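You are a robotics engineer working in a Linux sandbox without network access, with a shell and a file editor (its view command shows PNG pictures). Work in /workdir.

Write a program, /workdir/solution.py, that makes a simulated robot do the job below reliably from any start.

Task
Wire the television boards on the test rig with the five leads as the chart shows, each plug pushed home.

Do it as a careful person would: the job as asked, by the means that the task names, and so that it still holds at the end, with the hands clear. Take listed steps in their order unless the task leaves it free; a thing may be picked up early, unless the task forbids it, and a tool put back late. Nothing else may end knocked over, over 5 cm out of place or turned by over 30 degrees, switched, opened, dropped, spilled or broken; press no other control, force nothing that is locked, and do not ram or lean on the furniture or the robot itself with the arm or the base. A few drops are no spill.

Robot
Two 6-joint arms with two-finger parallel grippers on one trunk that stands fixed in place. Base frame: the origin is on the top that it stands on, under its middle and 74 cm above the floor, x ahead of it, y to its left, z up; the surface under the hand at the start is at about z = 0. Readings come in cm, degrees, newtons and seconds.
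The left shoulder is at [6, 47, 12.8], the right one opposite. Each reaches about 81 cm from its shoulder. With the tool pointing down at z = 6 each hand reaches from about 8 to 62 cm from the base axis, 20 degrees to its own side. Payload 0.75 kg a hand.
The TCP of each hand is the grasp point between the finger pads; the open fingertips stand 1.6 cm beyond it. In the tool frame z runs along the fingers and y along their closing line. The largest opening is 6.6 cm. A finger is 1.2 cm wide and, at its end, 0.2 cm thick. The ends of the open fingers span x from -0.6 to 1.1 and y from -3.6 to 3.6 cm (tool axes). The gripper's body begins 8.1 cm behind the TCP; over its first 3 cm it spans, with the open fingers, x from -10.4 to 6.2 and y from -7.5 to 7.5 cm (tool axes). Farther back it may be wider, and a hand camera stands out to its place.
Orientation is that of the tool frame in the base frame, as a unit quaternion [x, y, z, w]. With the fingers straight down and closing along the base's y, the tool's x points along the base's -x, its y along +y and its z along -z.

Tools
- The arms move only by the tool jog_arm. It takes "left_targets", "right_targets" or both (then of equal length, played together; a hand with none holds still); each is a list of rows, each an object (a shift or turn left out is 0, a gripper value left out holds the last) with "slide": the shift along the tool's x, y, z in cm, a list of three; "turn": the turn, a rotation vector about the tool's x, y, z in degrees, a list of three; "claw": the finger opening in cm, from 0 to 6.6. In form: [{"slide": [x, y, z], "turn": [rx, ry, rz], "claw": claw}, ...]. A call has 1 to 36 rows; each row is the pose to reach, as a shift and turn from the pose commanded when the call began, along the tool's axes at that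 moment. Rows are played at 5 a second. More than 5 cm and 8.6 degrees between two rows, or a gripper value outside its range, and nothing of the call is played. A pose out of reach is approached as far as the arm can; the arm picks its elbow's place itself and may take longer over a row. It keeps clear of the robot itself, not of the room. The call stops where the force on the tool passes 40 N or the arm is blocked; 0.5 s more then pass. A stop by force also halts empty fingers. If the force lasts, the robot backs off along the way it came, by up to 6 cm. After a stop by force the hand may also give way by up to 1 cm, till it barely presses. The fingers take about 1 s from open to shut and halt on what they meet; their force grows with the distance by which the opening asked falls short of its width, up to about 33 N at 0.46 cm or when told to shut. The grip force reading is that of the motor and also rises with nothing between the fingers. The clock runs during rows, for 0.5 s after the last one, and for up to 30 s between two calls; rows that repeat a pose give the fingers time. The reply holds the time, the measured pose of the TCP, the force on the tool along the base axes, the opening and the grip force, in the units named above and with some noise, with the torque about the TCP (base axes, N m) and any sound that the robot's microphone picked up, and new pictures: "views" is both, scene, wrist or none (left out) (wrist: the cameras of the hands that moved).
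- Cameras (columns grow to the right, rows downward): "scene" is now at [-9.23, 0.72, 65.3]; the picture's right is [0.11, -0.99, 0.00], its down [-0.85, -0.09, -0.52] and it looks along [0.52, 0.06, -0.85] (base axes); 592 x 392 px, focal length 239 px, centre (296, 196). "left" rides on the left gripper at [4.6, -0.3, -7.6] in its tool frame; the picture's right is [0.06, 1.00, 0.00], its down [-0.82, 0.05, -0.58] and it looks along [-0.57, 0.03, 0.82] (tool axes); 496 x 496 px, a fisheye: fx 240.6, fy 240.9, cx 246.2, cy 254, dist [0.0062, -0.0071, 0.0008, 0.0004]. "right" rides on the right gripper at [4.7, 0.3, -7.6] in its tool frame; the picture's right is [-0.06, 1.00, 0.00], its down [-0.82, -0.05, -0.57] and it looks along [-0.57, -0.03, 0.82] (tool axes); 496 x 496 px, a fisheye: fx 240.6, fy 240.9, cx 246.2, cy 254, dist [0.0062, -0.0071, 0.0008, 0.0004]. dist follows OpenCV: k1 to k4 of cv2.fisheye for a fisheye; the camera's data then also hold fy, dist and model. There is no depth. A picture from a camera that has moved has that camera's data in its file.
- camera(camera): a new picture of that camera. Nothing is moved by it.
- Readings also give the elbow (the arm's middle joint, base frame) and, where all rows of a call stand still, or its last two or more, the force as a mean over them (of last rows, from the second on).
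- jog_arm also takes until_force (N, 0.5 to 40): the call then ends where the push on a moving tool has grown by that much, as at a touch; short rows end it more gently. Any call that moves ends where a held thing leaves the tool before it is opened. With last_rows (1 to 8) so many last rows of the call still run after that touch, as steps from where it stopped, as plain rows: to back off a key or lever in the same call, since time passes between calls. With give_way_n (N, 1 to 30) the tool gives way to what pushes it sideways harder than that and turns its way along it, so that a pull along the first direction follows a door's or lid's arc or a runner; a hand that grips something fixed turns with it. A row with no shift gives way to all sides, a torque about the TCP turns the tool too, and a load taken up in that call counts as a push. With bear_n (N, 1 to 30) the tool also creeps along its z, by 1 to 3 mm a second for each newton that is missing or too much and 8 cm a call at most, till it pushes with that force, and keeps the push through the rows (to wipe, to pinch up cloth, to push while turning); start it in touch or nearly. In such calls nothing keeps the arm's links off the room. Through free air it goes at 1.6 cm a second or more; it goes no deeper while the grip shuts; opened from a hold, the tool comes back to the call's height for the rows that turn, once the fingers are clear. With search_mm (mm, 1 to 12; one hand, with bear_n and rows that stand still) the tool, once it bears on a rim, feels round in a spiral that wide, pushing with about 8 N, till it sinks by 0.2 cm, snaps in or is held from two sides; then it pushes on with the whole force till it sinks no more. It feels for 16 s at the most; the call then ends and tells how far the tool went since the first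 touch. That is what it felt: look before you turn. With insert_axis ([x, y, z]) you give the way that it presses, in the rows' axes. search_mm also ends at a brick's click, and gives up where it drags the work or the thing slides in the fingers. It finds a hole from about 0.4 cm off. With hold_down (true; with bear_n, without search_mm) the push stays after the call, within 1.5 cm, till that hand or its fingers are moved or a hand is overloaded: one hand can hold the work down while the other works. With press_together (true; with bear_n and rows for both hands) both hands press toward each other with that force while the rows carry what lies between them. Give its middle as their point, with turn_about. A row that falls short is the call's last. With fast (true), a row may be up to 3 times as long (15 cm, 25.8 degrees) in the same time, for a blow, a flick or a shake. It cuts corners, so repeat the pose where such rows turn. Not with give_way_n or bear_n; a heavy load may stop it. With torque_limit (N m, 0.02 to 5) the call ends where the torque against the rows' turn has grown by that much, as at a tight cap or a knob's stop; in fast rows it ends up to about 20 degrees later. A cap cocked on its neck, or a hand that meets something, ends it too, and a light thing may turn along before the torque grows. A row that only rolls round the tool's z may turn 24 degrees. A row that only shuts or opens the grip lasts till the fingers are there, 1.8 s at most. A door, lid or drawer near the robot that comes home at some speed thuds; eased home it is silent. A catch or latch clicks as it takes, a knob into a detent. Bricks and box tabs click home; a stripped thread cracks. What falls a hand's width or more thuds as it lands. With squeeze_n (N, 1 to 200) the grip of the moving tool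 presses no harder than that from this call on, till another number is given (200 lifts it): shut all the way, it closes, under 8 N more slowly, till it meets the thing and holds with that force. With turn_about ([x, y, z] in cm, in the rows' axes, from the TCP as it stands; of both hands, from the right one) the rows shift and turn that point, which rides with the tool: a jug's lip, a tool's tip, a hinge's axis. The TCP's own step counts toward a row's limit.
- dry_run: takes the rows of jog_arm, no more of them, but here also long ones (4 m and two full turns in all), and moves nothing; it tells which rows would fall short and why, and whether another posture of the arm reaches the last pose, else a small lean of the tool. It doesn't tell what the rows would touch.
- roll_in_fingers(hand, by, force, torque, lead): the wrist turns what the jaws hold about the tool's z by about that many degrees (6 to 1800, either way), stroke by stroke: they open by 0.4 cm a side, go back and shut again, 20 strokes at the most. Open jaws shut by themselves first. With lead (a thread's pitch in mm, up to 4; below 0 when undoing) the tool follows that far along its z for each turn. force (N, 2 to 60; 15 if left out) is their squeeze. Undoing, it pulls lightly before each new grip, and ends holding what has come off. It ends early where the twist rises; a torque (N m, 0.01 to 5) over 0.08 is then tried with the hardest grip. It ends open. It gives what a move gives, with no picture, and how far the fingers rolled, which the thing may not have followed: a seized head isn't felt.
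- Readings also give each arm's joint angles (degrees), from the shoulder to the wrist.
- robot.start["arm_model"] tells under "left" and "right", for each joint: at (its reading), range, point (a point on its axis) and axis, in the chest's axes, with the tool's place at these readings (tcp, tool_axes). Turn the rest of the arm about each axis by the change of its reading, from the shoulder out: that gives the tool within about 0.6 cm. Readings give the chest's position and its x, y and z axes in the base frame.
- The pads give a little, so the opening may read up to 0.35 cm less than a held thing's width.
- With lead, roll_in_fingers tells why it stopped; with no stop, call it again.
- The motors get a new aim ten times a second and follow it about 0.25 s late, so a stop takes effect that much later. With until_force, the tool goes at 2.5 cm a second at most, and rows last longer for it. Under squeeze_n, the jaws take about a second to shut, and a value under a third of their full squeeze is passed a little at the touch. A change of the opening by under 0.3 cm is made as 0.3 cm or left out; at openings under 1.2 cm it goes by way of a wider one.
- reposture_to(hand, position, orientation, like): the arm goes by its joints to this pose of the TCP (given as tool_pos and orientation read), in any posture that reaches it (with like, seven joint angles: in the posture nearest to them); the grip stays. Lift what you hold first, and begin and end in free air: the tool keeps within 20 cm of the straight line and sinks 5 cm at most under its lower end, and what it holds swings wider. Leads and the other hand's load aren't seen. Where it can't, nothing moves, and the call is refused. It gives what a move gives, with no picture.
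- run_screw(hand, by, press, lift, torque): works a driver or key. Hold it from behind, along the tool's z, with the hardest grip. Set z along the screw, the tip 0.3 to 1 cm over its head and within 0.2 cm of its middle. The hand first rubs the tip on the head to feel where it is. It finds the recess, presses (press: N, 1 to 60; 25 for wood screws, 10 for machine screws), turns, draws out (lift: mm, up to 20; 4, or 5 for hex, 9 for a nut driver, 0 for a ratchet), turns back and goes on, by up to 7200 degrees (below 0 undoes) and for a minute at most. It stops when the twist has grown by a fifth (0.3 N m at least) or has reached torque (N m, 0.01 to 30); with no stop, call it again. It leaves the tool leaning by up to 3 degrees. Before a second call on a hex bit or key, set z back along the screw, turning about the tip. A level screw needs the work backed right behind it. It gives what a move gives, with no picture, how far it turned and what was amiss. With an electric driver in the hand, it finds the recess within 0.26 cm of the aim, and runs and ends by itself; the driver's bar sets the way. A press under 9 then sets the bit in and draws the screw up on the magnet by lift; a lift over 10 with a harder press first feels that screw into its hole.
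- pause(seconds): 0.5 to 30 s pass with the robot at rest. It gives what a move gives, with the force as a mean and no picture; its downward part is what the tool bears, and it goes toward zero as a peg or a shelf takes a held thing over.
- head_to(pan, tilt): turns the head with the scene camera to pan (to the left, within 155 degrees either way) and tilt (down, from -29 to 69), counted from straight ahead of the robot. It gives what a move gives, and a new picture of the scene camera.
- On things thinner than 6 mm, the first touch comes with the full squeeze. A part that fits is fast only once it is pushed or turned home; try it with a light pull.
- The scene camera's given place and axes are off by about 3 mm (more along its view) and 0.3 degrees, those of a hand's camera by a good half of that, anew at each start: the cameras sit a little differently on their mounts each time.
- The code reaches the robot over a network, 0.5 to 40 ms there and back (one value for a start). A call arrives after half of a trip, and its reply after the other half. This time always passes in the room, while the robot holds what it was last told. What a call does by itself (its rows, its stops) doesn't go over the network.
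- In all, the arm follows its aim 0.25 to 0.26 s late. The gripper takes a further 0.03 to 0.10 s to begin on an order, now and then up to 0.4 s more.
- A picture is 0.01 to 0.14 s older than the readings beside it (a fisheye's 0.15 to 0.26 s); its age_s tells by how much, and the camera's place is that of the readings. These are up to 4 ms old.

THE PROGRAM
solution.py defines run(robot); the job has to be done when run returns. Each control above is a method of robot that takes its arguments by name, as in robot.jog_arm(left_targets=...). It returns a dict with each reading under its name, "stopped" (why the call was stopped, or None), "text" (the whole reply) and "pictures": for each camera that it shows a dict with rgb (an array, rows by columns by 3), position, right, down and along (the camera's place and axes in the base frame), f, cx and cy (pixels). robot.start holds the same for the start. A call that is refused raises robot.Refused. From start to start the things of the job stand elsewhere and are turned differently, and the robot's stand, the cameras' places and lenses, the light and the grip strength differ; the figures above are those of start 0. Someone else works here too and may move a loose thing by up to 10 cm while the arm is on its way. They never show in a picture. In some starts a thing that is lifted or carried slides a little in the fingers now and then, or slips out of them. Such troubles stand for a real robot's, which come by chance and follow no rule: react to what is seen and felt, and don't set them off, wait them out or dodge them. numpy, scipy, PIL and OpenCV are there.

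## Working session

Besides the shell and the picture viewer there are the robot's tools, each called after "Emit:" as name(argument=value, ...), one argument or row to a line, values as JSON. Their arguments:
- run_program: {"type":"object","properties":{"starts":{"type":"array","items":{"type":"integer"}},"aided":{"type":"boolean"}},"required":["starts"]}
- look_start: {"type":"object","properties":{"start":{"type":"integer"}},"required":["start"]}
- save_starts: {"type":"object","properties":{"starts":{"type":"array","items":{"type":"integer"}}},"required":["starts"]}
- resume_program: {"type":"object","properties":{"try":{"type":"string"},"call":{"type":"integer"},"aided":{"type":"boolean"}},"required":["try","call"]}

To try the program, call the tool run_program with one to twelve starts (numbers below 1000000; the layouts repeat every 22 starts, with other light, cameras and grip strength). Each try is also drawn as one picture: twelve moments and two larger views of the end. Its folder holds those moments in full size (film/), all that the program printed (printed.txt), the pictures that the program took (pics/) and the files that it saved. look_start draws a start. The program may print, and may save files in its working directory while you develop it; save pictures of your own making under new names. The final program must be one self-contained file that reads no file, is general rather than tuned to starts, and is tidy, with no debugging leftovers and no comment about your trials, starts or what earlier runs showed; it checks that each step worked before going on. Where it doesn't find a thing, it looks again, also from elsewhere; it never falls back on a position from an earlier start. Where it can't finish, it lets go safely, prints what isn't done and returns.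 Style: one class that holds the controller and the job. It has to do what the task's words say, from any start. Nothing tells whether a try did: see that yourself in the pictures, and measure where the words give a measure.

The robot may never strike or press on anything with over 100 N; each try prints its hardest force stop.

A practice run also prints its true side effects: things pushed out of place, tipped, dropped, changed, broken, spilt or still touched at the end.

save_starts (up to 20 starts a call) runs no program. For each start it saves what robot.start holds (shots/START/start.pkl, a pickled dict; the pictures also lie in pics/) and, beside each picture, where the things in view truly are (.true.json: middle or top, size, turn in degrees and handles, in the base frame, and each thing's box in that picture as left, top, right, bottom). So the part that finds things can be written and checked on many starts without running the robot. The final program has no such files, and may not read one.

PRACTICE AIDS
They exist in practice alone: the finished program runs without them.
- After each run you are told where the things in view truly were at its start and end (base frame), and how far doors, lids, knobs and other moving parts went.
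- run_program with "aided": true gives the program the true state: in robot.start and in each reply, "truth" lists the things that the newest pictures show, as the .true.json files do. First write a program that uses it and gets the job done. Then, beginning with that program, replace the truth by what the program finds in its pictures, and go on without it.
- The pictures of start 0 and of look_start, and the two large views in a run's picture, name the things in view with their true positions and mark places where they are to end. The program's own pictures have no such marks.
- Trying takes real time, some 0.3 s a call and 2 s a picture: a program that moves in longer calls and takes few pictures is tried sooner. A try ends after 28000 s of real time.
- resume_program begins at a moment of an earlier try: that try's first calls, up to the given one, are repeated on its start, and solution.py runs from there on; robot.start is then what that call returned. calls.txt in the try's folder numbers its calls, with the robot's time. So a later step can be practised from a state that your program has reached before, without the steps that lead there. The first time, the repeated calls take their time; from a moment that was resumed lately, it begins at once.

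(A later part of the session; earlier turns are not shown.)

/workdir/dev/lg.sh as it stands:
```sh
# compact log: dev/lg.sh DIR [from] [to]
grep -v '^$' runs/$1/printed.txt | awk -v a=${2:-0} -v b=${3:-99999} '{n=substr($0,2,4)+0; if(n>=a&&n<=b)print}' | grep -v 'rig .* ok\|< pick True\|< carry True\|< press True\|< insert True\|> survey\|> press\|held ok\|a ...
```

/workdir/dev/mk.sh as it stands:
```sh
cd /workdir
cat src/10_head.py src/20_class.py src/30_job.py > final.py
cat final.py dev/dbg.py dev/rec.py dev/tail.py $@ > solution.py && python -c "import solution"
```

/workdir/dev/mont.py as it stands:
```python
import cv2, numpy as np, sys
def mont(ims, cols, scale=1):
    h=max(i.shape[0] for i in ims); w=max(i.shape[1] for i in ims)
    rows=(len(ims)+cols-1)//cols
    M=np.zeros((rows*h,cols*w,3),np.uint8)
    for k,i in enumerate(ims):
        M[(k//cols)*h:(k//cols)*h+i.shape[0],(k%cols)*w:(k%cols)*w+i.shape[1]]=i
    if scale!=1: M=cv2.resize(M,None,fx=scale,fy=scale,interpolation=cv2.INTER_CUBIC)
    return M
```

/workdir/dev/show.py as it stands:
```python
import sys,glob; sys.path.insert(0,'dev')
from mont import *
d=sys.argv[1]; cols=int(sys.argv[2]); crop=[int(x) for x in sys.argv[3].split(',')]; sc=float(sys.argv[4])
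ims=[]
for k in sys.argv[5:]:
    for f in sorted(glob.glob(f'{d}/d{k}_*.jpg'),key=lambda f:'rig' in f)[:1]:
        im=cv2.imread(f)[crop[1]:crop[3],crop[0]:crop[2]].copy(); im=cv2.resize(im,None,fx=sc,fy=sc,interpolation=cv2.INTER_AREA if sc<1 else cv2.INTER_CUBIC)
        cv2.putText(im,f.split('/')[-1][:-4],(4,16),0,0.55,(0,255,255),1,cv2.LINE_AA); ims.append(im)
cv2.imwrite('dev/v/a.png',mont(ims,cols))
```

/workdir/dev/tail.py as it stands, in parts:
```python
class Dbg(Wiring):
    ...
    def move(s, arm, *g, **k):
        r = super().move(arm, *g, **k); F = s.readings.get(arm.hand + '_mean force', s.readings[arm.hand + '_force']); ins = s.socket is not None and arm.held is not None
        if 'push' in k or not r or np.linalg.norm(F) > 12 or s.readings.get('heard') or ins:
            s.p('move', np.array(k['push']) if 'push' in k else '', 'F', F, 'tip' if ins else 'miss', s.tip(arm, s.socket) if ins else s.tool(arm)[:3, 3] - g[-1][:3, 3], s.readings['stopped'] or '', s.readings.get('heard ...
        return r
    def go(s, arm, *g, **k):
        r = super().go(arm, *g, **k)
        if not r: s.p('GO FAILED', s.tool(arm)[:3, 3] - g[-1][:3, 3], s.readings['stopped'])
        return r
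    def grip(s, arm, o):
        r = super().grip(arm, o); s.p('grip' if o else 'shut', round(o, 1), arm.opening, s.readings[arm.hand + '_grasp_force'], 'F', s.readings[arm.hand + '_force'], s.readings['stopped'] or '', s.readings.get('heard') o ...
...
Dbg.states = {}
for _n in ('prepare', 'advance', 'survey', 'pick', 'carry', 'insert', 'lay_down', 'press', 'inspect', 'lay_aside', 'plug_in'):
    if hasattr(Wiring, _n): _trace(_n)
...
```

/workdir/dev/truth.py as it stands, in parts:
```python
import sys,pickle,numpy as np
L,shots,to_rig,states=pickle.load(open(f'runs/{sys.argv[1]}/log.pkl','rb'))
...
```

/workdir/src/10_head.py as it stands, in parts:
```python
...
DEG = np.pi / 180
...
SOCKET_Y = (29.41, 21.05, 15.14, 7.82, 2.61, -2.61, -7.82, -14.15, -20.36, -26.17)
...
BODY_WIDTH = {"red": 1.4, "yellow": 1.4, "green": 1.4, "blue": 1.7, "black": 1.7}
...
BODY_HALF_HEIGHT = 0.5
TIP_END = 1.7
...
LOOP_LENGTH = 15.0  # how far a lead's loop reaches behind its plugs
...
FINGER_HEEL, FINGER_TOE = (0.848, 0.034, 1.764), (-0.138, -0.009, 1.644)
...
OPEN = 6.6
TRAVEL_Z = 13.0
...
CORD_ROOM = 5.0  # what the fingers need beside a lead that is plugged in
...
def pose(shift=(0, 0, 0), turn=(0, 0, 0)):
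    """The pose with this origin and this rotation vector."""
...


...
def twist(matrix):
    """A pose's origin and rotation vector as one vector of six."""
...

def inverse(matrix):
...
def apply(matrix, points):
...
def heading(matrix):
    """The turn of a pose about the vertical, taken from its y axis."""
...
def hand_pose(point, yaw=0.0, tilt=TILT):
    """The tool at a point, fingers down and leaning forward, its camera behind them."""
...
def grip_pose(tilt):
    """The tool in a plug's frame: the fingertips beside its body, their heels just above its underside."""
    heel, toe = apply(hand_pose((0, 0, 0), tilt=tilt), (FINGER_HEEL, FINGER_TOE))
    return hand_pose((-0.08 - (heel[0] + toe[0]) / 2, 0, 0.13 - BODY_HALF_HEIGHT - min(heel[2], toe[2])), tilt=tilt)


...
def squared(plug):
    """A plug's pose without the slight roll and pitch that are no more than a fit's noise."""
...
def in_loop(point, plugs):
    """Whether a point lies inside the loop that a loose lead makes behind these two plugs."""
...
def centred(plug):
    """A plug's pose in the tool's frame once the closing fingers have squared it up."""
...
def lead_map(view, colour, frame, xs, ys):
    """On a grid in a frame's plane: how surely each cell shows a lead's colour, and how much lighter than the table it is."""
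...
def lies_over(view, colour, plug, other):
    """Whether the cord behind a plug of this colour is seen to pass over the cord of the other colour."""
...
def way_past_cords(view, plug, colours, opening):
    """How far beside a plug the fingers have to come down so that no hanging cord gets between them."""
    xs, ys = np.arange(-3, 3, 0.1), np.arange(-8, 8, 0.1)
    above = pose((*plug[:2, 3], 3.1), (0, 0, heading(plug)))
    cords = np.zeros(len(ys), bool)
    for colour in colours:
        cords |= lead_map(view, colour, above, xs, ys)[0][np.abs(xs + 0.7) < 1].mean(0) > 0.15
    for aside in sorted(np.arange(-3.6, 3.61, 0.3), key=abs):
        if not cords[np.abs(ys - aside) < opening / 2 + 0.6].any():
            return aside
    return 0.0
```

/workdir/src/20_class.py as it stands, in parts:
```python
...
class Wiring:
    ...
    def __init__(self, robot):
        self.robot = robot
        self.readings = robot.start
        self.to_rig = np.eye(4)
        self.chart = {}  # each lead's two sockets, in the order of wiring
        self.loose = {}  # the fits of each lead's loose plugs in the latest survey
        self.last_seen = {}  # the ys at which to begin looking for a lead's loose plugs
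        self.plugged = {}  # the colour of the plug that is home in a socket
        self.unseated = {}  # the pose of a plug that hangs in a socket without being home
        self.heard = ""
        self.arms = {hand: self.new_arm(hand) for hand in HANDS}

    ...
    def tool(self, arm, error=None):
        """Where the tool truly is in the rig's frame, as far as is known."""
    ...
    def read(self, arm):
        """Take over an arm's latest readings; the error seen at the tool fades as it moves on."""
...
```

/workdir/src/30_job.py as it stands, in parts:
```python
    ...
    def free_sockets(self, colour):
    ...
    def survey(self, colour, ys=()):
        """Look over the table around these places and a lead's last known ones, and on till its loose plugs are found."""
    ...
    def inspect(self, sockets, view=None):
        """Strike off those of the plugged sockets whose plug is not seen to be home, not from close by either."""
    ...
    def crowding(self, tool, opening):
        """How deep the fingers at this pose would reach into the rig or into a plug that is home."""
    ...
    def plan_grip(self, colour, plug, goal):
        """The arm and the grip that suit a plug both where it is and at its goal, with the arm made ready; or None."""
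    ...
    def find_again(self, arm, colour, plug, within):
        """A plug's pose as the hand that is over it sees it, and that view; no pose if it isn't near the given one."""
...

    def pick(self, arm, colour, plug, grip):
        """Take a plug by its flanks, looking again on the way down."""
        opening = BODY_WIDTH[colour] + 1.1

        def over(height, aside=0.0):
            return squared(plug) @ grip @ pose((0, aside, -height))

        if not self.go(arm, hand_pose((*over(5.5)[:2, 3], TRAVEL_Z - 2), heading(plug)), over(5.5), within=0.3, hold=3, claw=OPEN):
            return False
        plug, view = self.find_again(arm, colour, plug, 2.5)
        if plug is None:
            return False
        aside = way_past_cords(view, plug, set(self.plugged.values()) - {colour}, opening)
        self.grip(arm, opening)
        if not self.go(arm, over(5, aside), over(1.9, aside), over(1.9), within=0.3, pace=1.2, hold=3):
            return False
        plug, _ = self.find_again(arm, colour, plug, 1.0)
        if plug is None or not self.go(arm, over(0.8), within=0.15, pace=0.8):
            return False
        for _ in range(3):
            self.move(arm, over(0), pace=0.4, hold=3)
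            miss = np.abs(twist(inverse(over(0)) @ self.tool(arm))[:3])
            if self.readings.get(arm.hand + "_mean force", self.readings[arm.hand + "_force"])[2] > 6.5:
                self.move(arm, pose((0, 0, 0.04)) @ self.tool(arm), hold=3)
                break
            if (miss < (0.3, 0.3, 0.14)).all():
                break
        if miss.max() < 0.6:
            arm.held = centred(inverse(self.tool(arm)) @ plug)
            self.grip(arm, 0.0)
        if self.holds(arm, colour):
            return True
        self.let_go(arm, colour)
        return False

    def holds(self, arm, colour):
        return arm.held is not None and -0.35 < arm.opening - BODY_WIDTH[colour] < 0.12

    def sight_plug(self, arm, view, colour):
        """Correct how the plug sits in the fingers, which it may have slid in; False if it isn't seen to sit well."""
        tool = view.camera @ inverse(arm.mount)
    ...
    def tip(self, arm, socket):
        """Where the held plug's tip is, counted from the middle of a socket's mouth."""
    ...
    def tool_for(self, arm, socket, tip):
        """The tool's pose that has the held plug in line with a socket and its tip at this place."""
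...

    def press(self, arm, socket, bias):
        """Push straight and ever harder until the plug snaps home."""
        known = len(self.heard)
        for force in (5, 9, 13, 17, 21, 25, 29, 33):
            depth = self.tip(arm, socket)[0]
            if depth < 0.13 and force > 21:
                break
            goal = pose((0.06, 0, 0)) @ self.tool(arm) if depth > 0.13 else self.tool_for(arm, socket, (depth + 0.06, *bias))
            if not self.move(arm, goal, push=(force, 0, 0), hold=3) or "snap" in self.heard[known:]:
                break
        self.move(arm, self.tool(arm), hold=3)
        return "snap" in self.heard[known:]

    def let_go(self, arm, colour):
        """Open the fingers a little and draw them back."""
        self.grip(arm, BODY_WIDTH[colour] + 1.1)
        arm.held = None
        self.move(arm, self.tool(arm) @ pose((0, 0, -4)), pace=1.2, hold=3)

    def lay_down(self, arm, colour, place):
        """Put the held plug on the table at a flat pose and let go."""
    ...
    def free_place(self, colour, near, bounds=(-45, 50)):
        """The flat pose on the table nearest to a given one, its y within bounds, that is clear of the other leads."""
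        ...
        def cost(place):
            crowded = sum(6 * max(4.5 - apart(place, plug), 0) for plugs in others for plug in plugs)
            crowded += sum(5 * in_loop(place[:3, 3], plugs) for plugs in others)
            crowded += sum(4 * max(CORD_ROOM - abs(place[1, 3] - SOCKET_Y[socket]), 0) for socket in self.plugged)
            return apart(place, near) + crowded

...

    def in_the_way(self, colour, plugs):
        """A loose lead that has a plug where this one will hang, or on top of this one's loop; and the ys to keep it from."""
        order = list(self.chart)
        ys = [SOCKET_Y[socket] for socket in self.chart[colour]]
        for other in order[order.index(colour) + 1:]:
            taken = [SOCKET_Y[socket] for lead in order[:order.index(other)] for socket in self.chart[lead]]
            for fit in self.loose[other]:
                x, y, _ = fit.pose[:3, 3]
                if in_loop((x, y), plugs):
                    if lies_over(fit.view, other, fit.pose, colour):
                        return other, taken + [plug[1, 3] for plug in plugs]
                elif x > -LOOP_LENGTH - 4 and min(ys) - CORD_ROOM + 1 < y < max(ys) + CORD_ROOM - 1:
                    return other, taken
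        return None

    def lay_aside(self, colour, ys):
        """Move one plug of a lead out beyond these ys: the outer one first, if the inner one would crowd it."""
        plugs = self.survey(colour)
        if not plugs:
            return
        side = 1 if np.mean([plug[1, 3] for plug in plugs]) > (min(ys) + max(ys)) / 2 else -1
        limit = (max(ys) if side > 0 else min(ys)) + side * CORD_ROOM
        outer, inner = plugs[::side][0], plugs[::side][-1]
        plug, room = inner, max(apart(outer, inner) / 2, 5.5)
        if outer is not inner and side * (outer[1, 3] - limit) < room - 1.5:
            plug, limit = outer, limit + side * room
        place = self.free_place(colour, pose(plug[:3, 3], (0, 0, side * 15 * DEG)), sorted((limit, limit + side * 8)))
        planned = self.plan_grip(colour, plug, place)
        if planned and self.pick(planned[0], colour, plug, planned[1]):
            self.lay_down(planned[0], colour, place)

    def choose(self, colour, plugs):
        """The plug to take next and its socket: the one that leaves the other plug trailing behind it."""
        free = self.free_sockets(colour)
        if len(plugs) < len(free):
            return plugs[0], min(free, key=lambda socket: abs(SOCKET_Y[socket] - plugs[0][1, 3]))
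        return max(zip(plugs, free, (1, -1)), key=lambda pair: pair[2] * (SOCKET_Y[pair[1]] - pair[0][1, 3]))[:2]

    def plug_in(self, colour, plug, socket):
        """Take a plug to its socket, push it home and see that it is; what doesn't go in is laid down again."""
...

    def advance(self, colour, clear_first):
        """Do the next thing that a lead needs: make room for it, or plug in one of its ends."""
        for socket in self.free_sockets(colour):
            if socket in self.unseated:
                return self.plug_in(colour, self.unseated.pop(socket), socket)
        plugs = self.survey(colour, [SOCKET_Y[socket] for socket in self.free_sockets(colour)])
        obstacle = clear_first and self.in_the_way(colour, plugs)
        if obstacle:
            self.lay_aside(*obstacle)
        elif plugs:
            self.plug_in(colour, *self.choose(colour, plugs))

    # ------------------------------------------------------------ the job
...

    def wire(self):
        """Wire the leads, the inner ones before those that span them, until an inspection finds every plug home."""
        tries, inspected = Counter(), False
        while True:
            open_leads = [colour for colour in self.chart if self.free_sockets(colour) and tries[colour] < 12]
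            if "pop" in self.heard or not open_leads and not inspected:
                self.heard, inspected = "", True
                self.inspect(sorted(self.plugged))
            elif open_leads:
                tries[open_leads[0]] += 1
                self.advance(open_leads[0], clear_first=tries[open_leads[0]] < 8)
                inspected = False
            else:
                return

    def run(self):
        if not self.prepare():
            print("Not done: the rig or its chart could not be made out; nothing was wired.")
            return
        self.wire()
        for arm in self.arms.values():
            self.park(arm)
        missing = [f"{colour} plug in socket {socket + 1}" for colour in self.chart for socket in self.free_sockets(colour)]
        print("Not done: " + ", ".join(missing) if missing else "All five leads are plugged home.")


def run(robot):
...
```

```bash
cd /workdir && awk '{n=substr($0,2,4)+0; if(n>=553&&n<=582)print}' runs/012_start11/printed.txt | sed 's/  */ /g' | cut -c1-200; python dev/truth.py 012_start11 red | awk '$1>=560 && $1<=582'; python dev/show.py runs/012_start11 3 146,246,846,946 0.6 336 427 440 557 568 571
```

```text
[553] rig left ok 190 0.93 [ 0.04 0.11 -0.05] [0.44 0.42 0.14] at [-5.83 25.16 18. ]
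[553] spot red 1.6 47 0.94 [-12.92 28.16 0.48] yaw 7.7 roll -0.9 pitch 0.2
[553] spot red 1.58 36 0.9 [-12.31 22.02 0.56] yaw 9.5 roll -1.9 pitch -0.9
[553] < survey ['[-12.92 28.16 0.5 ] yaw 7.7 roll 0.0 pitch 0.0', '[-12.31 22.01 0.5 ] yaw 9.5 roll 0.0 pitch 0.0']
[553] > plug_in red [-12.92 28.16 0.5 ] yaw 7.7 roll 0.0 pitch 0.0 0
[554] plan left tilt 15 slack 37.5 31.8 crowd 0.0
[554] > pick left red [-12.92 28.16 0.5 ] yaw 7.7 roll 0.0 pitch 0.0
[557] rig left ok 86 0.75 [-0.14 -0.04 0.11] [-0.13 0.33 -0.06] at [-14.64 27.81 7.6 ]
[557] spot red 1.58 44 1.0 [-12.9 28.13 0.58] yaw 8.3 roll 0.3 pitch -0.5
[557] again ok [-12.9 28.13 0.58] yaw 8.3 roll 0.3 pitch -0.5
[557] SIDESTEP -1.5
[558] grip 2.5 2.54 0.1 F [-0.9, 0.5, 1.2] at [-14.61 27.86 7.46]
[560] rig left ok 45 0.61 [-0.02 -0.01 -0.02] [-0.03 0.27 -0.02] at [-13.59 28.02 3.82]
[560] spot red 1.58 42 1.0 [-12.88 28.11 0.67] yaw 8.3 roll -0.4 pitch -0.2
[560] again ok [-12.88 28.11 0.67] yaw 8.3 roll -0.4 pitch -0.2
[563] shut 0.0 1.3 24.4 F [-0.7, -0.4, 3.6] at [-13.12 27.94 2.3 ]
[563] < pick True
[563] > carry left red [-4.4 29.41 4.43] yaw -0.0 roll 0.0 pitch 0.0 6.2
[565] < carry True
[565] > insert left red 0
[566] move F [-1.58, 1.99, 0.41] tip [-1.32 -0.14 -0.07] 
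[567] rig left ok 53 0.87 [-0.09 0.05 -0.22] [ 0.17 0.1 -0.2 ] at [-3.33 29.31 5.19]
[567] held ok 23 0.96 d [ 0.14 -0.13 -0.02] [-0. -0.73 -0.02] toe [0.13 0.12 0.13] tilt 15 w 1.3
[568] move F [-2.08, 2.0, -0.6] tip [-0.59 0.03 0.07] 
[569] rig left ok 58 0.91 [ 0. -0. -0.05] [ 0.05 -0.17 0.01] at [-2.62 29.57 5.54]
[570] move F [-2.53, 1.85, -0.87] tip [-0.06 0.13 0. ] 
[571] move [2. 0. 0.] F [-3.2, 1.94, -2.1] tip [-0.02 0.08 0.01] 
[571] > press left 0 [0, 0]
[572] move [5 0 0] F [-4.28, 0.8, -2.3] tip [0.08 0.18 0.03] 
[573] move [9 0 0] F [-9.17, 1.52, -2.32] tip [0.12 0.13 0.02] 
[574] move [13 0 0] F [-11.04, 1.92, -2.64] tip [0.23 0.08 0.03] 
[575] move [17 0 0] F [-15.11, 0.34, -2.31] tip [0.4 0.06 0.14] 
[576] move [21 0 0] F [-20.41, 1.68, 0.29] tip [0.57 0.02 0.31] 
[577] move [25 0 0] F [-20.68, 0.09, -1.09] tip [0.94 0.02 0.53] 
[578] move [29 0 0] F [-22.22, -0.18, -4.6] tip [1.44 0.03 0.84] 
[579] move [33 0 0] F [-3.22, 0.83, -1.82] tip [4.74 1.67 2.24] stopped in row 3 (left hand): the held thing left the tool; the commanded pose is now the measured one 
[580] move F [-0.48, 0.3, -0.38] tip [4.75 1.67 2.26] 
[580] < press FAILED
[581] move F [2.33, -2.4, -0.69] tip [-1.42 -0. -0.17] 
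[581] < insert FAILED
[581] > lay_down left red [-8. 29.54 0.5 ] yaw -0.0 roll 0.0 pitch 0.0
[582] grip 2.5 2.51 0.1 F [1.7, -1.8, -0.3] at [-3.53 29.52 5.32]
563 jog_arm red [(-12.8, 27.5, 0.5, -82.0), (-12.3, 21.7, 0.5, -80.0)]
564 jog_arm red [(-13.7, 27.5, 6.0, -82.0), (-12.2, 21.5, 0.7, -81.0)]
565 jog_arm red [(-4.4, 28.8, 4.3, -90.0), (-8.8, 19.8, 0.6, -119.0)]
566 jog_arm red [(-3.0, 28.7, 3.7, -90.0), (-8.3, 19.3, 0.5, -124.0)]
568 jog_arm red [(-2.3, 29.0, 4.0, -90.0), (-8.0, 19.0, 0.5, -127.0)]
570 jog_arm red [(-1.9, 29.1, 4.0, -90.0), (-7.8, 18.7, 0.6, -130.0)]
571 jog_arm red [(-1.8, 29.0, 4.0, -90.0), (-7.8, 18.7, 0.6, -130.0)]
572 jog_arm red [(-1.7, 29.1, 4.0, -90.0), (-7.8, 18.6, 0.6, -130.0)]
573 jog_arm red [(-1.7, 29.1, 4.0, -90.0), (-7.8, 18.6, 0.6, -131.0)]
574 jog_arm red [(-1.6, 29.0, 4.0, -90.0), (-7.8, 18.6, 0.6, -131.0)]
575 jog_arm red [(-1.4, 29.0, 4.1, -91.0), (-7.7, 18.5, 0.6, -132.0)]
576 jog_arm red [(-1.4, 29.0, 4.2, -91.0), (-7.7, 18.4, 0.6, -133.0)]
577 jog_arm red [(-1.3, 29.0, 4.2, -91.0), (-7.7, 18.4, 0.7, -134.0)]
578 jog_arm red [(-1.3, 29.0, 4.3, -91.0), (-7.7, 18.3, 0.7, -136.0)]
579 jog_arm red [(-2.2, 28.4, 0.5, -106.0), (-7.5, 18.4, 0.5, -134.0)]
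```

View /workdir/dev/v/a.png

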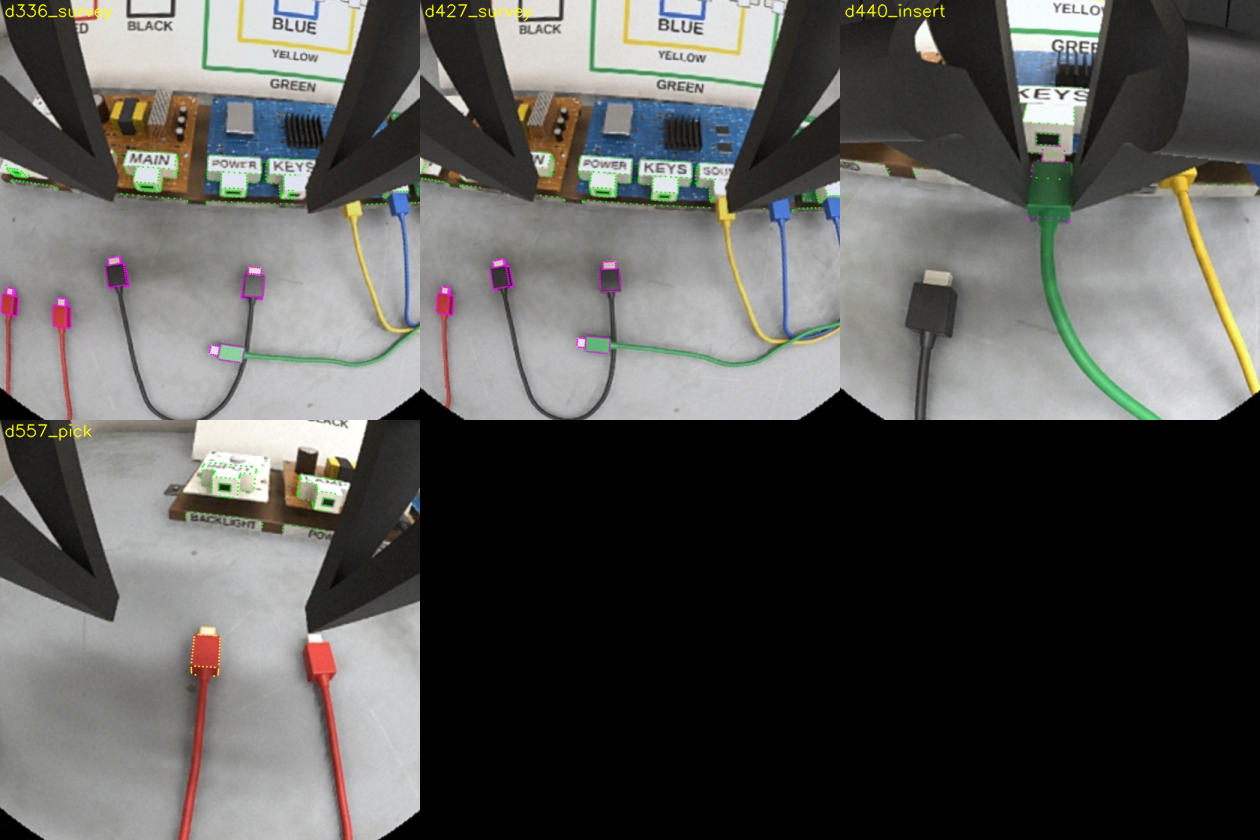

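```bash
cd /workdir && python - <<'EOF'
def rep(a,b):
    global s
    assert s.count(a)==1,(s.count(a),a)
    s=s.replace(a,b)
p='src/10_head.py'; s=open(p).read()
rep('''their heels just above its underside."""''','''their heels level with its underside."""''')
rep("0.13 - BODY_HALF_HEIGHT - min(heel[2], toe[2])","0.03 - BODY_HALF_HEIGHT - min(heel[2], toe[2])")
rep('''        cords |= lead_map(view, colour, above, xs, ys)[0][np.abs(xs + 0.7) < 1].mean(0) > 0.15
''','''        cords |= (lead_map(view, colour, above, xs, ys)[0][np.abs(xs + 0.7) < 1] > 0.95).mean(0) > 0.1
''')
open(p,'w').write(s)
p='src/30_job.py'; s=open(p).read()
a=s.index('    def pick('); b=s.index('    def holds(')
s=s[:a]+'''    def pick(self, arm, colour, plug, grip):
        """Take a plug by its flanks, looking again on the way down.

        Where something lies in the fingers' way, they come down before or behind the
        plug instead and plough along it.
        """
        opening = BODY_WIDTH[colour] + 1.1

        def over(height, aside=0.0, ahead=0.0):
            deeper = pose((0, 0, -np.clip(plug[2, 3] - BODY_HALF_HEIGHT, 0, 0.3)))
            return deeper @ squared(plug) @ pose((ahead, 0, 0)) @ grip @ pose((0, aside, -height))

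        if not self.go(arm, hand_pose((*over(5.5)[:2, 3], TRAVEL_Z - 2), heading(plug)), over(5.5), within=0.3, hold=3, claw=OPEN):
            return False
        plug, view = self.find_again(arm, colour, plug, 2.5)
        if plug is None:
            return False
        hanging = {lead for socket, lead in self.plugged.items() if lead != colour and abs(SOCKET_Y[socket] - plug[1, 3]) < 10}
        aside = way_past_cords(view, plug, hanging, opening)
        self.grip(arm, opening)
        way_down = [over(5, aside), over(2, aside)]
        for ahead in (0, 2.4, -2.6):
            if ahead and self.crowding(over(0, ahead=ahead), opening) > 0:
                continue
            if not self.go(arm, *way_down, over(2), within=0.3, pace=1.2, hold=3):
                return False
            way_down, (plug, _) = [], self.find_again(arm, colour, plug, 1.2)
            if plug is None or not self.go(arm, *[over(1.6, ahead=ahead)] * bool(ahead), over(1.1, ahead=ahead), pace=0.8):
                return False
            if ahead:
                self.move(arm, over(0.15, ahead=ahead), over(0.15), pace=0.4, hold=3)
            if self.set_down(arm, over(0)):
                arm.held = centred(inverse(self.tool(arm)) @ plug)
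                self.grip(arm, 0.0)
                if self.holds(arm, colour):
                    return True
                arm.held = None
                self.grip(arm, opening)
        return False

    def set_down(self, arm, goal):
        """Lower the fingers to a pose at the table, but don't bear on that; False if they stay short of the pose."""
        for _ in range(3):
            self.move(arm, goal, pace=0.4, hold=3)
            miss = np.abs(twist(inverse(goal) @ self.tool(arm))[:3])
            if self.readings.get(arm.hand + "_mean force", self.readings[arm.hand + "_force"])[2] > 7:
                self.move(arm, pose((0, 0, 0.03)) @ self.tool(arm), hold=3)
                break
            if (miss < (0.3, 0.3, 0.08)).all():
                break
        return (miss < (0.5, 0.5, 0.55)).all()

'''+s[b:]
a=s.index('    def press('); b=s.index('    def let_go(')
s=s[:a]+'''    def press(self, arm, socket, bias):
        """Push ever harder, along the line from the pads to the tip, until the plug snaps home or begins to slip."""
        known, line = len(self.heard), bias
        pads = (BODY_HALF_HEIGHT + apply(inverse(arm.held), (FINGER_HEEL, FINGER_TOE))[:, 2].mean()) / 2
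        for force in (5, 9, 13, 17, 21, 25, 29, 33):
            depth, *across = self.tip(arm, socket)
            if depth < 0.13 and force > 21 or depth > 0.9 or np.abs(np.subtract(across, bias)).max() > 0.35:
                break
            line = across if 0.13 < depth < 0.25 else line
            push = force * np.array([1, 0, -pads / TIP_END])
            if not self.move(arm, self.tool_for(arm, socket, (depth + 0.06, *line)), push=push, hold=3) or "snap" in self.heard[known:]:
                break
        self.move(arm, self.tool(arm), hold=3)
        return "snap" in self.heard[known:]

'''+s[b:]
rep("crowded += sum(5 * in_loop(","crowded += sum(15 * in_loop(")
a=s.index('    def in_the_way('); b=s.index('    def choose(')
s=s[:a]+'''    def in_the_way(self, colour, plugs):
        """A later lead with a plug on top of this one's loop or where a lead will hang over it, and the ys to keep it from."""
        order = list(self.chart)
        for other in order[order.index(colour) + 1:]:
            taken = [SOCKET_Y[socket] for lead in order[:order.index(other)] for socket in self.chart[lead]]
            for fit in self.loose[other] if self.tries["aside", other] < 4 else ():
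                x, y, _ = fit.pose[:3, 3]
                if in_loop((x, y), plugs):
                    if lies_over(fit.view, other, fit.pose, colour):
                        return other, taken + [plug[1, 3] for plug in plugs]
                elif x > -LOOP_LENGTH - 4 and min(taken) - CORD_ROOM + 1.5 < y < max(taken) + CORD_ROOM - 1.5:
                    return other, taken
        return None

    def lay_aside(self, colour, ys):
        """Move one plug of a lead out beyond these ys: the outer one first, if the inner one would crowd it."""
        self.tries["aside", colour] += 1
        plugs = self.survey(colour)
        if not plugs:
            return
        side = 1 if np.mean([plug[1, 3] for plug in plugs]) > (min(ys) + max(ys)) / 2 else -1
        limit = (max(ys) if side > 0 else min(ys)) + side * CORD_ROOM
        outer, plug = plugs[::side][0], plugs[::side][-1]
        if outer is not plug and side * (outer[1, 3] - limit) < 4:
            plug, limit = outer, limit + side * 6
        place = self.free_place(colour, pose(plug[:3, 3], (0, 0, side * 15 * DEG)), sorted((limit, limit + side * 8)))
        planned = self.plan_grip(colour, plug, place)
        if planned and self.pick(planned[0], colour, plug, planned[1]):
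            self.lay_down(planned[0], colour, place)

'''+s[b:]
rep("    def advance(self, colour, clear_first):","    def advance(self, colour):")
rep('''        obstacle = clear_first and self.in_the_way(colour, plugs)
        if obstacle:
            self.lay_aside(*obstacle)
        elif plugs:
            self.plug_in(colour, *self.choose(colour, plugs))
''','''        obstacle = self.in_the_way(colour, plugs)
        if obstacle:
            return self.lay_aside(*obstacle)
        self.tries[colour] += 1
        if plugs:
            self.plug_in(colour, *self.choose(colour, plugs))
''')
rep('''            if socket in self.unseated:
''','''            if socket in self.unseated:
                self.tries[colour] += 1
''')
a=s.index('    def wire('); b=s.index('    def run(self')
s=s[:a]+'''    def wire(self, most):
        """Wire the leads, inner ones before those that span them, till all are seen to be home or have had so many tries."""
        inspected = False
        while True:
            open_leads = [colour for colour in self.chart if self.free_sockets(colour) and self.tries[colour] < most]
            if "pop" in self.heard or not open_leads and not inspected:
                self.heard, inspected = "", True
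                self.inspect(sorted(self.plugged))
            elif open_leads:
                self.advance(open_leads[0])
                inspected = False
            else:
                return

'''+s[b:]
rep('''        self.wire()
''','''        for most in (7, 12):
            if len(self.plugged) < len(SOCKET_Y):
                self.wire(most)
''')
open(p,'w').write(s)
p='src/20_class.py'; s=open(p).read()
rep('''        self.heard = ""
''','''        self.tries = Counter()
        self.heard = ""
''')
open(p,'w').write(s)
p='dev/tail.py'; s=open(p).read()
rep("'lay_aside', 'plug_in')","'lay_aside', 'plug_in', 'set_down')")
open(p,'w').write(s)
EOF
sed -i "s/grep -v 'rig .\* ok/grep -v '> set_down\\\\|< set_down True\\\\|rig .* ok/" dev/lg.sh
cat > dev/sum.sh <<'EOF'
# only what is out of the ordinary: dev/sum.sh DIR...
for d in "$@"; do echo "== $d"; sh dev/lg.sh $d | grep -v 'seated . home\|\] shut\|> advance\|snap$\|< survey\|prepare\|plan [a-z]* tilt 15 .*crowd 0.0$' | sed "s/ yaw / /g; s/ 0.5 \]/]/" | awk '{printf "%s%s", (/> plug_in|> lay_aside/ ? "\n" : "  ;"), $0} END {print ""}' | cut -c1-900; done
EOF
cat dev/lg.sh | head -3; sh dev/mk.sh
```

```text
# compact log: dev/lg.sh DIR [from] [to]
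grep -v '^$' runs/$1/printed.txt | awk -v a=${2:-0} -v b=${3:-99999} '{n=substr($0,2,4)+0; if(n>=a&&n<=b)print}' | grep -v '> set_down\|< set_down True\|rig .* ok\|< pick True\|< carry True\|< press True\|< insert True\|> survey\|> press\|held ok\|again ok\|\] *spot \|> carry\|> pick\|> insert\|> inspect\|\] *grip .*\]  *at' | grep -v 'move .*tip \[[^]]*\] *$' | sed 's/ roll -\?0.0 pitch -\?0.0//g; s/  */ /g' | cut -c1-190
```

Emit:
run_program(
  starts=[0,3,14],
  aided=true,
)

```text
start 0: the program ran to its end; ended at 551 s after 407 calls; force stops 0; side effects: none; picture: runs/013_start0/film.png
truly, at the start (base frame, cm): red lead middle [18.8, 29.3, 0.3]; red plug middle [24.3, 36.0, 0.5], turned -60.0 degrees; red plug middle [27.3, 31.1, 0.5], turned -58.0 degrees; black lead middle [19.0, 26.0, 0.5]; black plug middle [27.7, 24.6, 0.5], turned -120.0 degrees; black plug middle [25.0, 20.1, 0.5], turned -111.0 degrees; blue lead middle [18.8, -20.1, 0.4]; blue plug middle [24.4, -12.9, 0.5], turned -56.0 degrees; blue plug middle [27.3, -18.5, 0.5], turned -56.0 degrees; yellow lead middle [15.5, -27.6, 0.4]; yellow plug middle [26.4, -25.9, 0.5], turned -111.0 degrees; yellow plug middle [21.5, -35.9, 0.5], turned -110.0 degrees; green lead middle [13.5, 5.2, 0.2]; green plug middle [25.7, 10.7, 0.5], turned -108.0 degrees; green plug middle [20.1, -6.5, 0.5], turned -108.0 degrees; wiring chart middle [55.4, 9.3, 11.5], turned -89.0 degrees
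truly, at the end (base frame, cm): red lead middle [22.9, 24.9, 2.8]; red plug middle [30.9, 29.0, 3.9], turned -90.0 degrees; red plug middle [31.0, 20.7, 4.0], turned -90.0 degrees; black lead middle [22.8, 11.2, 2.8]; black plug middle [30.9, 14.8, 3.9], turned -90.0 degrees; black plug middle [31.0, 7.5, 4.0], turned -90.0 degrees; blue lead middle [22.9, -11.2, 2.5]; blue plug middle [30.9, -8.1, 4.0], turned -90.0 degrees; blue plug middle [30.9, -14.4, 4.0], turned -90.0 degrees; yellow lead middle [22.6, -11.9, 2.4]; yellow plug middle [30.9, -2.9, 4.0], turned -90.0 degrees; yellow plug middle [30.9, -20.6, 3.9], turned -90.0 degrees; green lead middle [23.1, -12.1, 3.1]; green plug middle [30.9, 2.3, 4.0], turned -90.0 degrees; green plug middle [30.9, -26.4, 4.0], turned -91.0 degrees; wiring chart middle [55.4, 9.3, 11.5], turned -89.0 degrees
.01 -0.05 -0.  ] yaw 0.8 roll 1.2 pitch -0.4
[399]  rig right ok 139 0.96 [-0.05  0.02 -0.07] [-0.    0.11  0.17] at [ -2.62 -17.12   9.94]
[399]  seated 7 home 43 0.86 [-0.04 -0.03  0.03] yaw 1.3 roll 1.5 pitch -0.5
[399]  seated 8 home 27 0.82 [-0.01 -0.06 -0.03] yaw -1.7 roll -0.3 pitch 0.4
[404]  rig right ok 98 0.97 [-0.01 -0.12 -0.12] [-0.31  0.28 -0.01] at [ -2.58 -29.13   9.93]
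[404]  seated 9 home 41 0.89 [-0.01 -0.02  0.01] yaw 1.2 roll 2.5 pitch -1.3
All five leads are plugged home.

start 3: the program ran to its end; ended at 1508 s after 1120 calls; force stops 0; side effects: none; picture: runs/013_start3/film.png
truly, at the start (base frame, cm): red lead middle [9.7, 26.6, 0.3]; red plug middle [18.3, 29.2, 0.5], turned -95.0 degrees; red plug middle [17.6, 22.6, 0.5], turned -95.0 degrees; black lead middle [19.2, 21.5, 0.3]; black plug middle [26.8, 26.1, 0.5], turned -80.0 degrees; black plug middle [27.9, 19.7, 0.5], turned -80.0 degrees; blue lead middle [13.7, -13.9, 0.3]; blue plug middle [21.0, -8.9, 0.5], turned -76.0 degrees; blue plug middle [22.4, -14.9, 0.5], turned -75.0 degrees; yellow lead middle [10.5, -22.9, 0.4]; yellow plug middle [20.3, -21.8, 0.5], turned -119.0 degrees; yellow plug middle [16.8, -32.3, 0.5], turned -120.0 degrees; green lead middle [14.2, 3.6, 0.2]; green plug middle [23.2, 13.4, 0.5], turned -85.0 degrees; green plug middle [24.8, -4.5, 0.5], turned -85.0 degrees; wiring chart middle [55.7, 0.9, 11.5], turned -90.0 degrees
truly, at the end (base frame, cm): red lead middle [10.0, 29.4, 0.3]; red plug middle [18.2, 35.5, 0.5], turned -75.0 degrees; red plug middle [17.7, 22.7, 0.5], turned -108.0 degrees; black lead middle [19.2, 21.5, 0.3]; black plug middle [26.8, 26.1, 0.5], turned -80.0 degrees; black plug middle [27.9, 19.7, 0.5], turned -80.0 degrees; blue lead middle [22.8, -11.3, 2.7]; blue plug middle [30.9, -8.1, 4.0], turned -90.0 degrees; blue plug middle [30.9, -14.4, 4.0], turned -90.0 degrees; yellow lead middle [22.5, -11.8, 2.8]; yellow plug middle [30.9, -3.0, 4.0], turned -90.0 degrees; yellow plug middle [30.9, -20.6, 3.9], turned -90.0 degrees; green lead middle [23.1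, -12.1, 3.2]; green plug middle [31.0, 2.3, 4.0], turned -90.0 degrees; green plug middle [30.9, -26.4, 4.0], turned -90.0 degrees
.96 [-0.07 -0.01 -0.1 ] [-0.21  0.07  0.12] at [ -2.64 -17.12  10.03]
[1112]  seated 7 home 45 0.9 [ 0.01 -0.03  0.01] yaw 1.0 roll 2.9 pitch 0.2
[1112]  seated 8 home 25 0.76 [ 0.   -0.06 -0.02] yaw -2.3 roll -0.5 pitch 0.2
[1117]  rig right ok 110 0.96 [-0.   -0.1  -0.09] [-0.4   0.11  0.03] at [ -2.46 -29.15  10.05]
[1117]  seated 9 home 33 1.0 [ 0.02 -0.   -0.02] yaw 0.0 roll 0.5 pitch -0.3
Not done: black plug in socket 3, black plug in socket 4, red plug in socket 1, red plug in socket 2

start 14: the program ran to its end; ended at 746 s after 545 calls; force stops 0; side effects: none; picture: runs/013_start14/film.png
truly, at the start (base frame, cm): red lead middle [17.9, 22.5, 0.3]; red plug middle [26.4, 24.9, 0.5], turned -96.0 degrees; red plug middle [25.7, 18.4, 0.5], turned -96.0 degrees; black lead middle [27.5, 12.9, 0.3]; black plug middle [34.3, 18.5, 0.5], turned -72.0 degrees; black plug middle [36.3, 12.3, 0.5], turned -72.0 degrees; blue lead middle [28.5, -23.1, 0.4]; blue plug middle [35.3, -17.3, 0.5], turned -70.0 degrees; blue plug middle [37.4, -23.4, 0.5], turned -70.0 degrees; yellow lead middle [22.9, -28.5, 0.3]; yellow plug middle [31.9, -22.6, 0.5], turned -89.0 degrees; yellow plug middle [32.1, -34.1, 0.5], turned -89.0 degrees; green lead middle [26.0, -3.3, 0.2]; green plug middle [36.8, 4.6, 0.5], turned -96.0 degrees; green plug middle [34.8, -13.3, 0.5], turned -96.0 degrees; wiring chart middle [66.5, -9.2, 11.5], turned -90.0 degrees
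truly, at the end (base frame, cm): red lead middle [32.9, 14.9, 2.9]; red plug middle [40.9, 19.0, 3.9], turned -90.0 degrees; red plug middle [41.0, 10.7, 4.0], turned -90.0 degrees; black lead middle [32.8, 1.2, 3.2]; black plug middle [41.0, 4.8, 4.0], turned -90.0 degrees; black plug middle [40.9, -2.5, 4.0], turned -90.0 degrees; blue lead middle [32.9, -20.9, 2.5]; blue plug middle [40.9, -18.1, 3.9], turned -90.0 degrees; blue plug middle [40.9, -24.4, 3.9], turned -90.0 degrees; yellow lead middle [32.6, -22.0, 2.6]; yellow plug middle [40.9, -12.9, 3.9], turned -90.0 degrees; yellow plug middle [40.9, -30.6, 4.0], turned -91.0 degrees; green lead middle [33.1, -22.1, 3.0]; green plug middle [40.9, -7.7, 4.0], turned -90.0 degrees; green plug middle [40.9, -36.4, 4.0], turned -91.0 degrees
 [-0.03 -0.03 -0.03] yaw 0.3 roll 0.8 pitch 1.0
[537]  rig right ok 154 0.94 [-0.06 -0.04 -0.13] [-0.1   0.02  0.12] at [ -2.44 -16.93   9.88]
[537]  seated 7 home 39 0.87 [-0.03 -0.03  0.01] yaw 1.0 roll 1.6 pitch 0.5
[537]  seated 8 home 24 0.73 [ 0.02 -0.04 -0.03] yaw -1.3 roll -0.1 pitch -1.2
[542]  rig right ok 99 0.97 [-0.06 -0.05 -0.16] [-0.29  0.24  0.06] at [ -2.68 -29.3   10.  ]
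[542]  seated 9 home 36 0.78 [0.   0.   0.01] yaw 1.5 roll 3.1 pitch -0.8
All five leads are plugged home.
```

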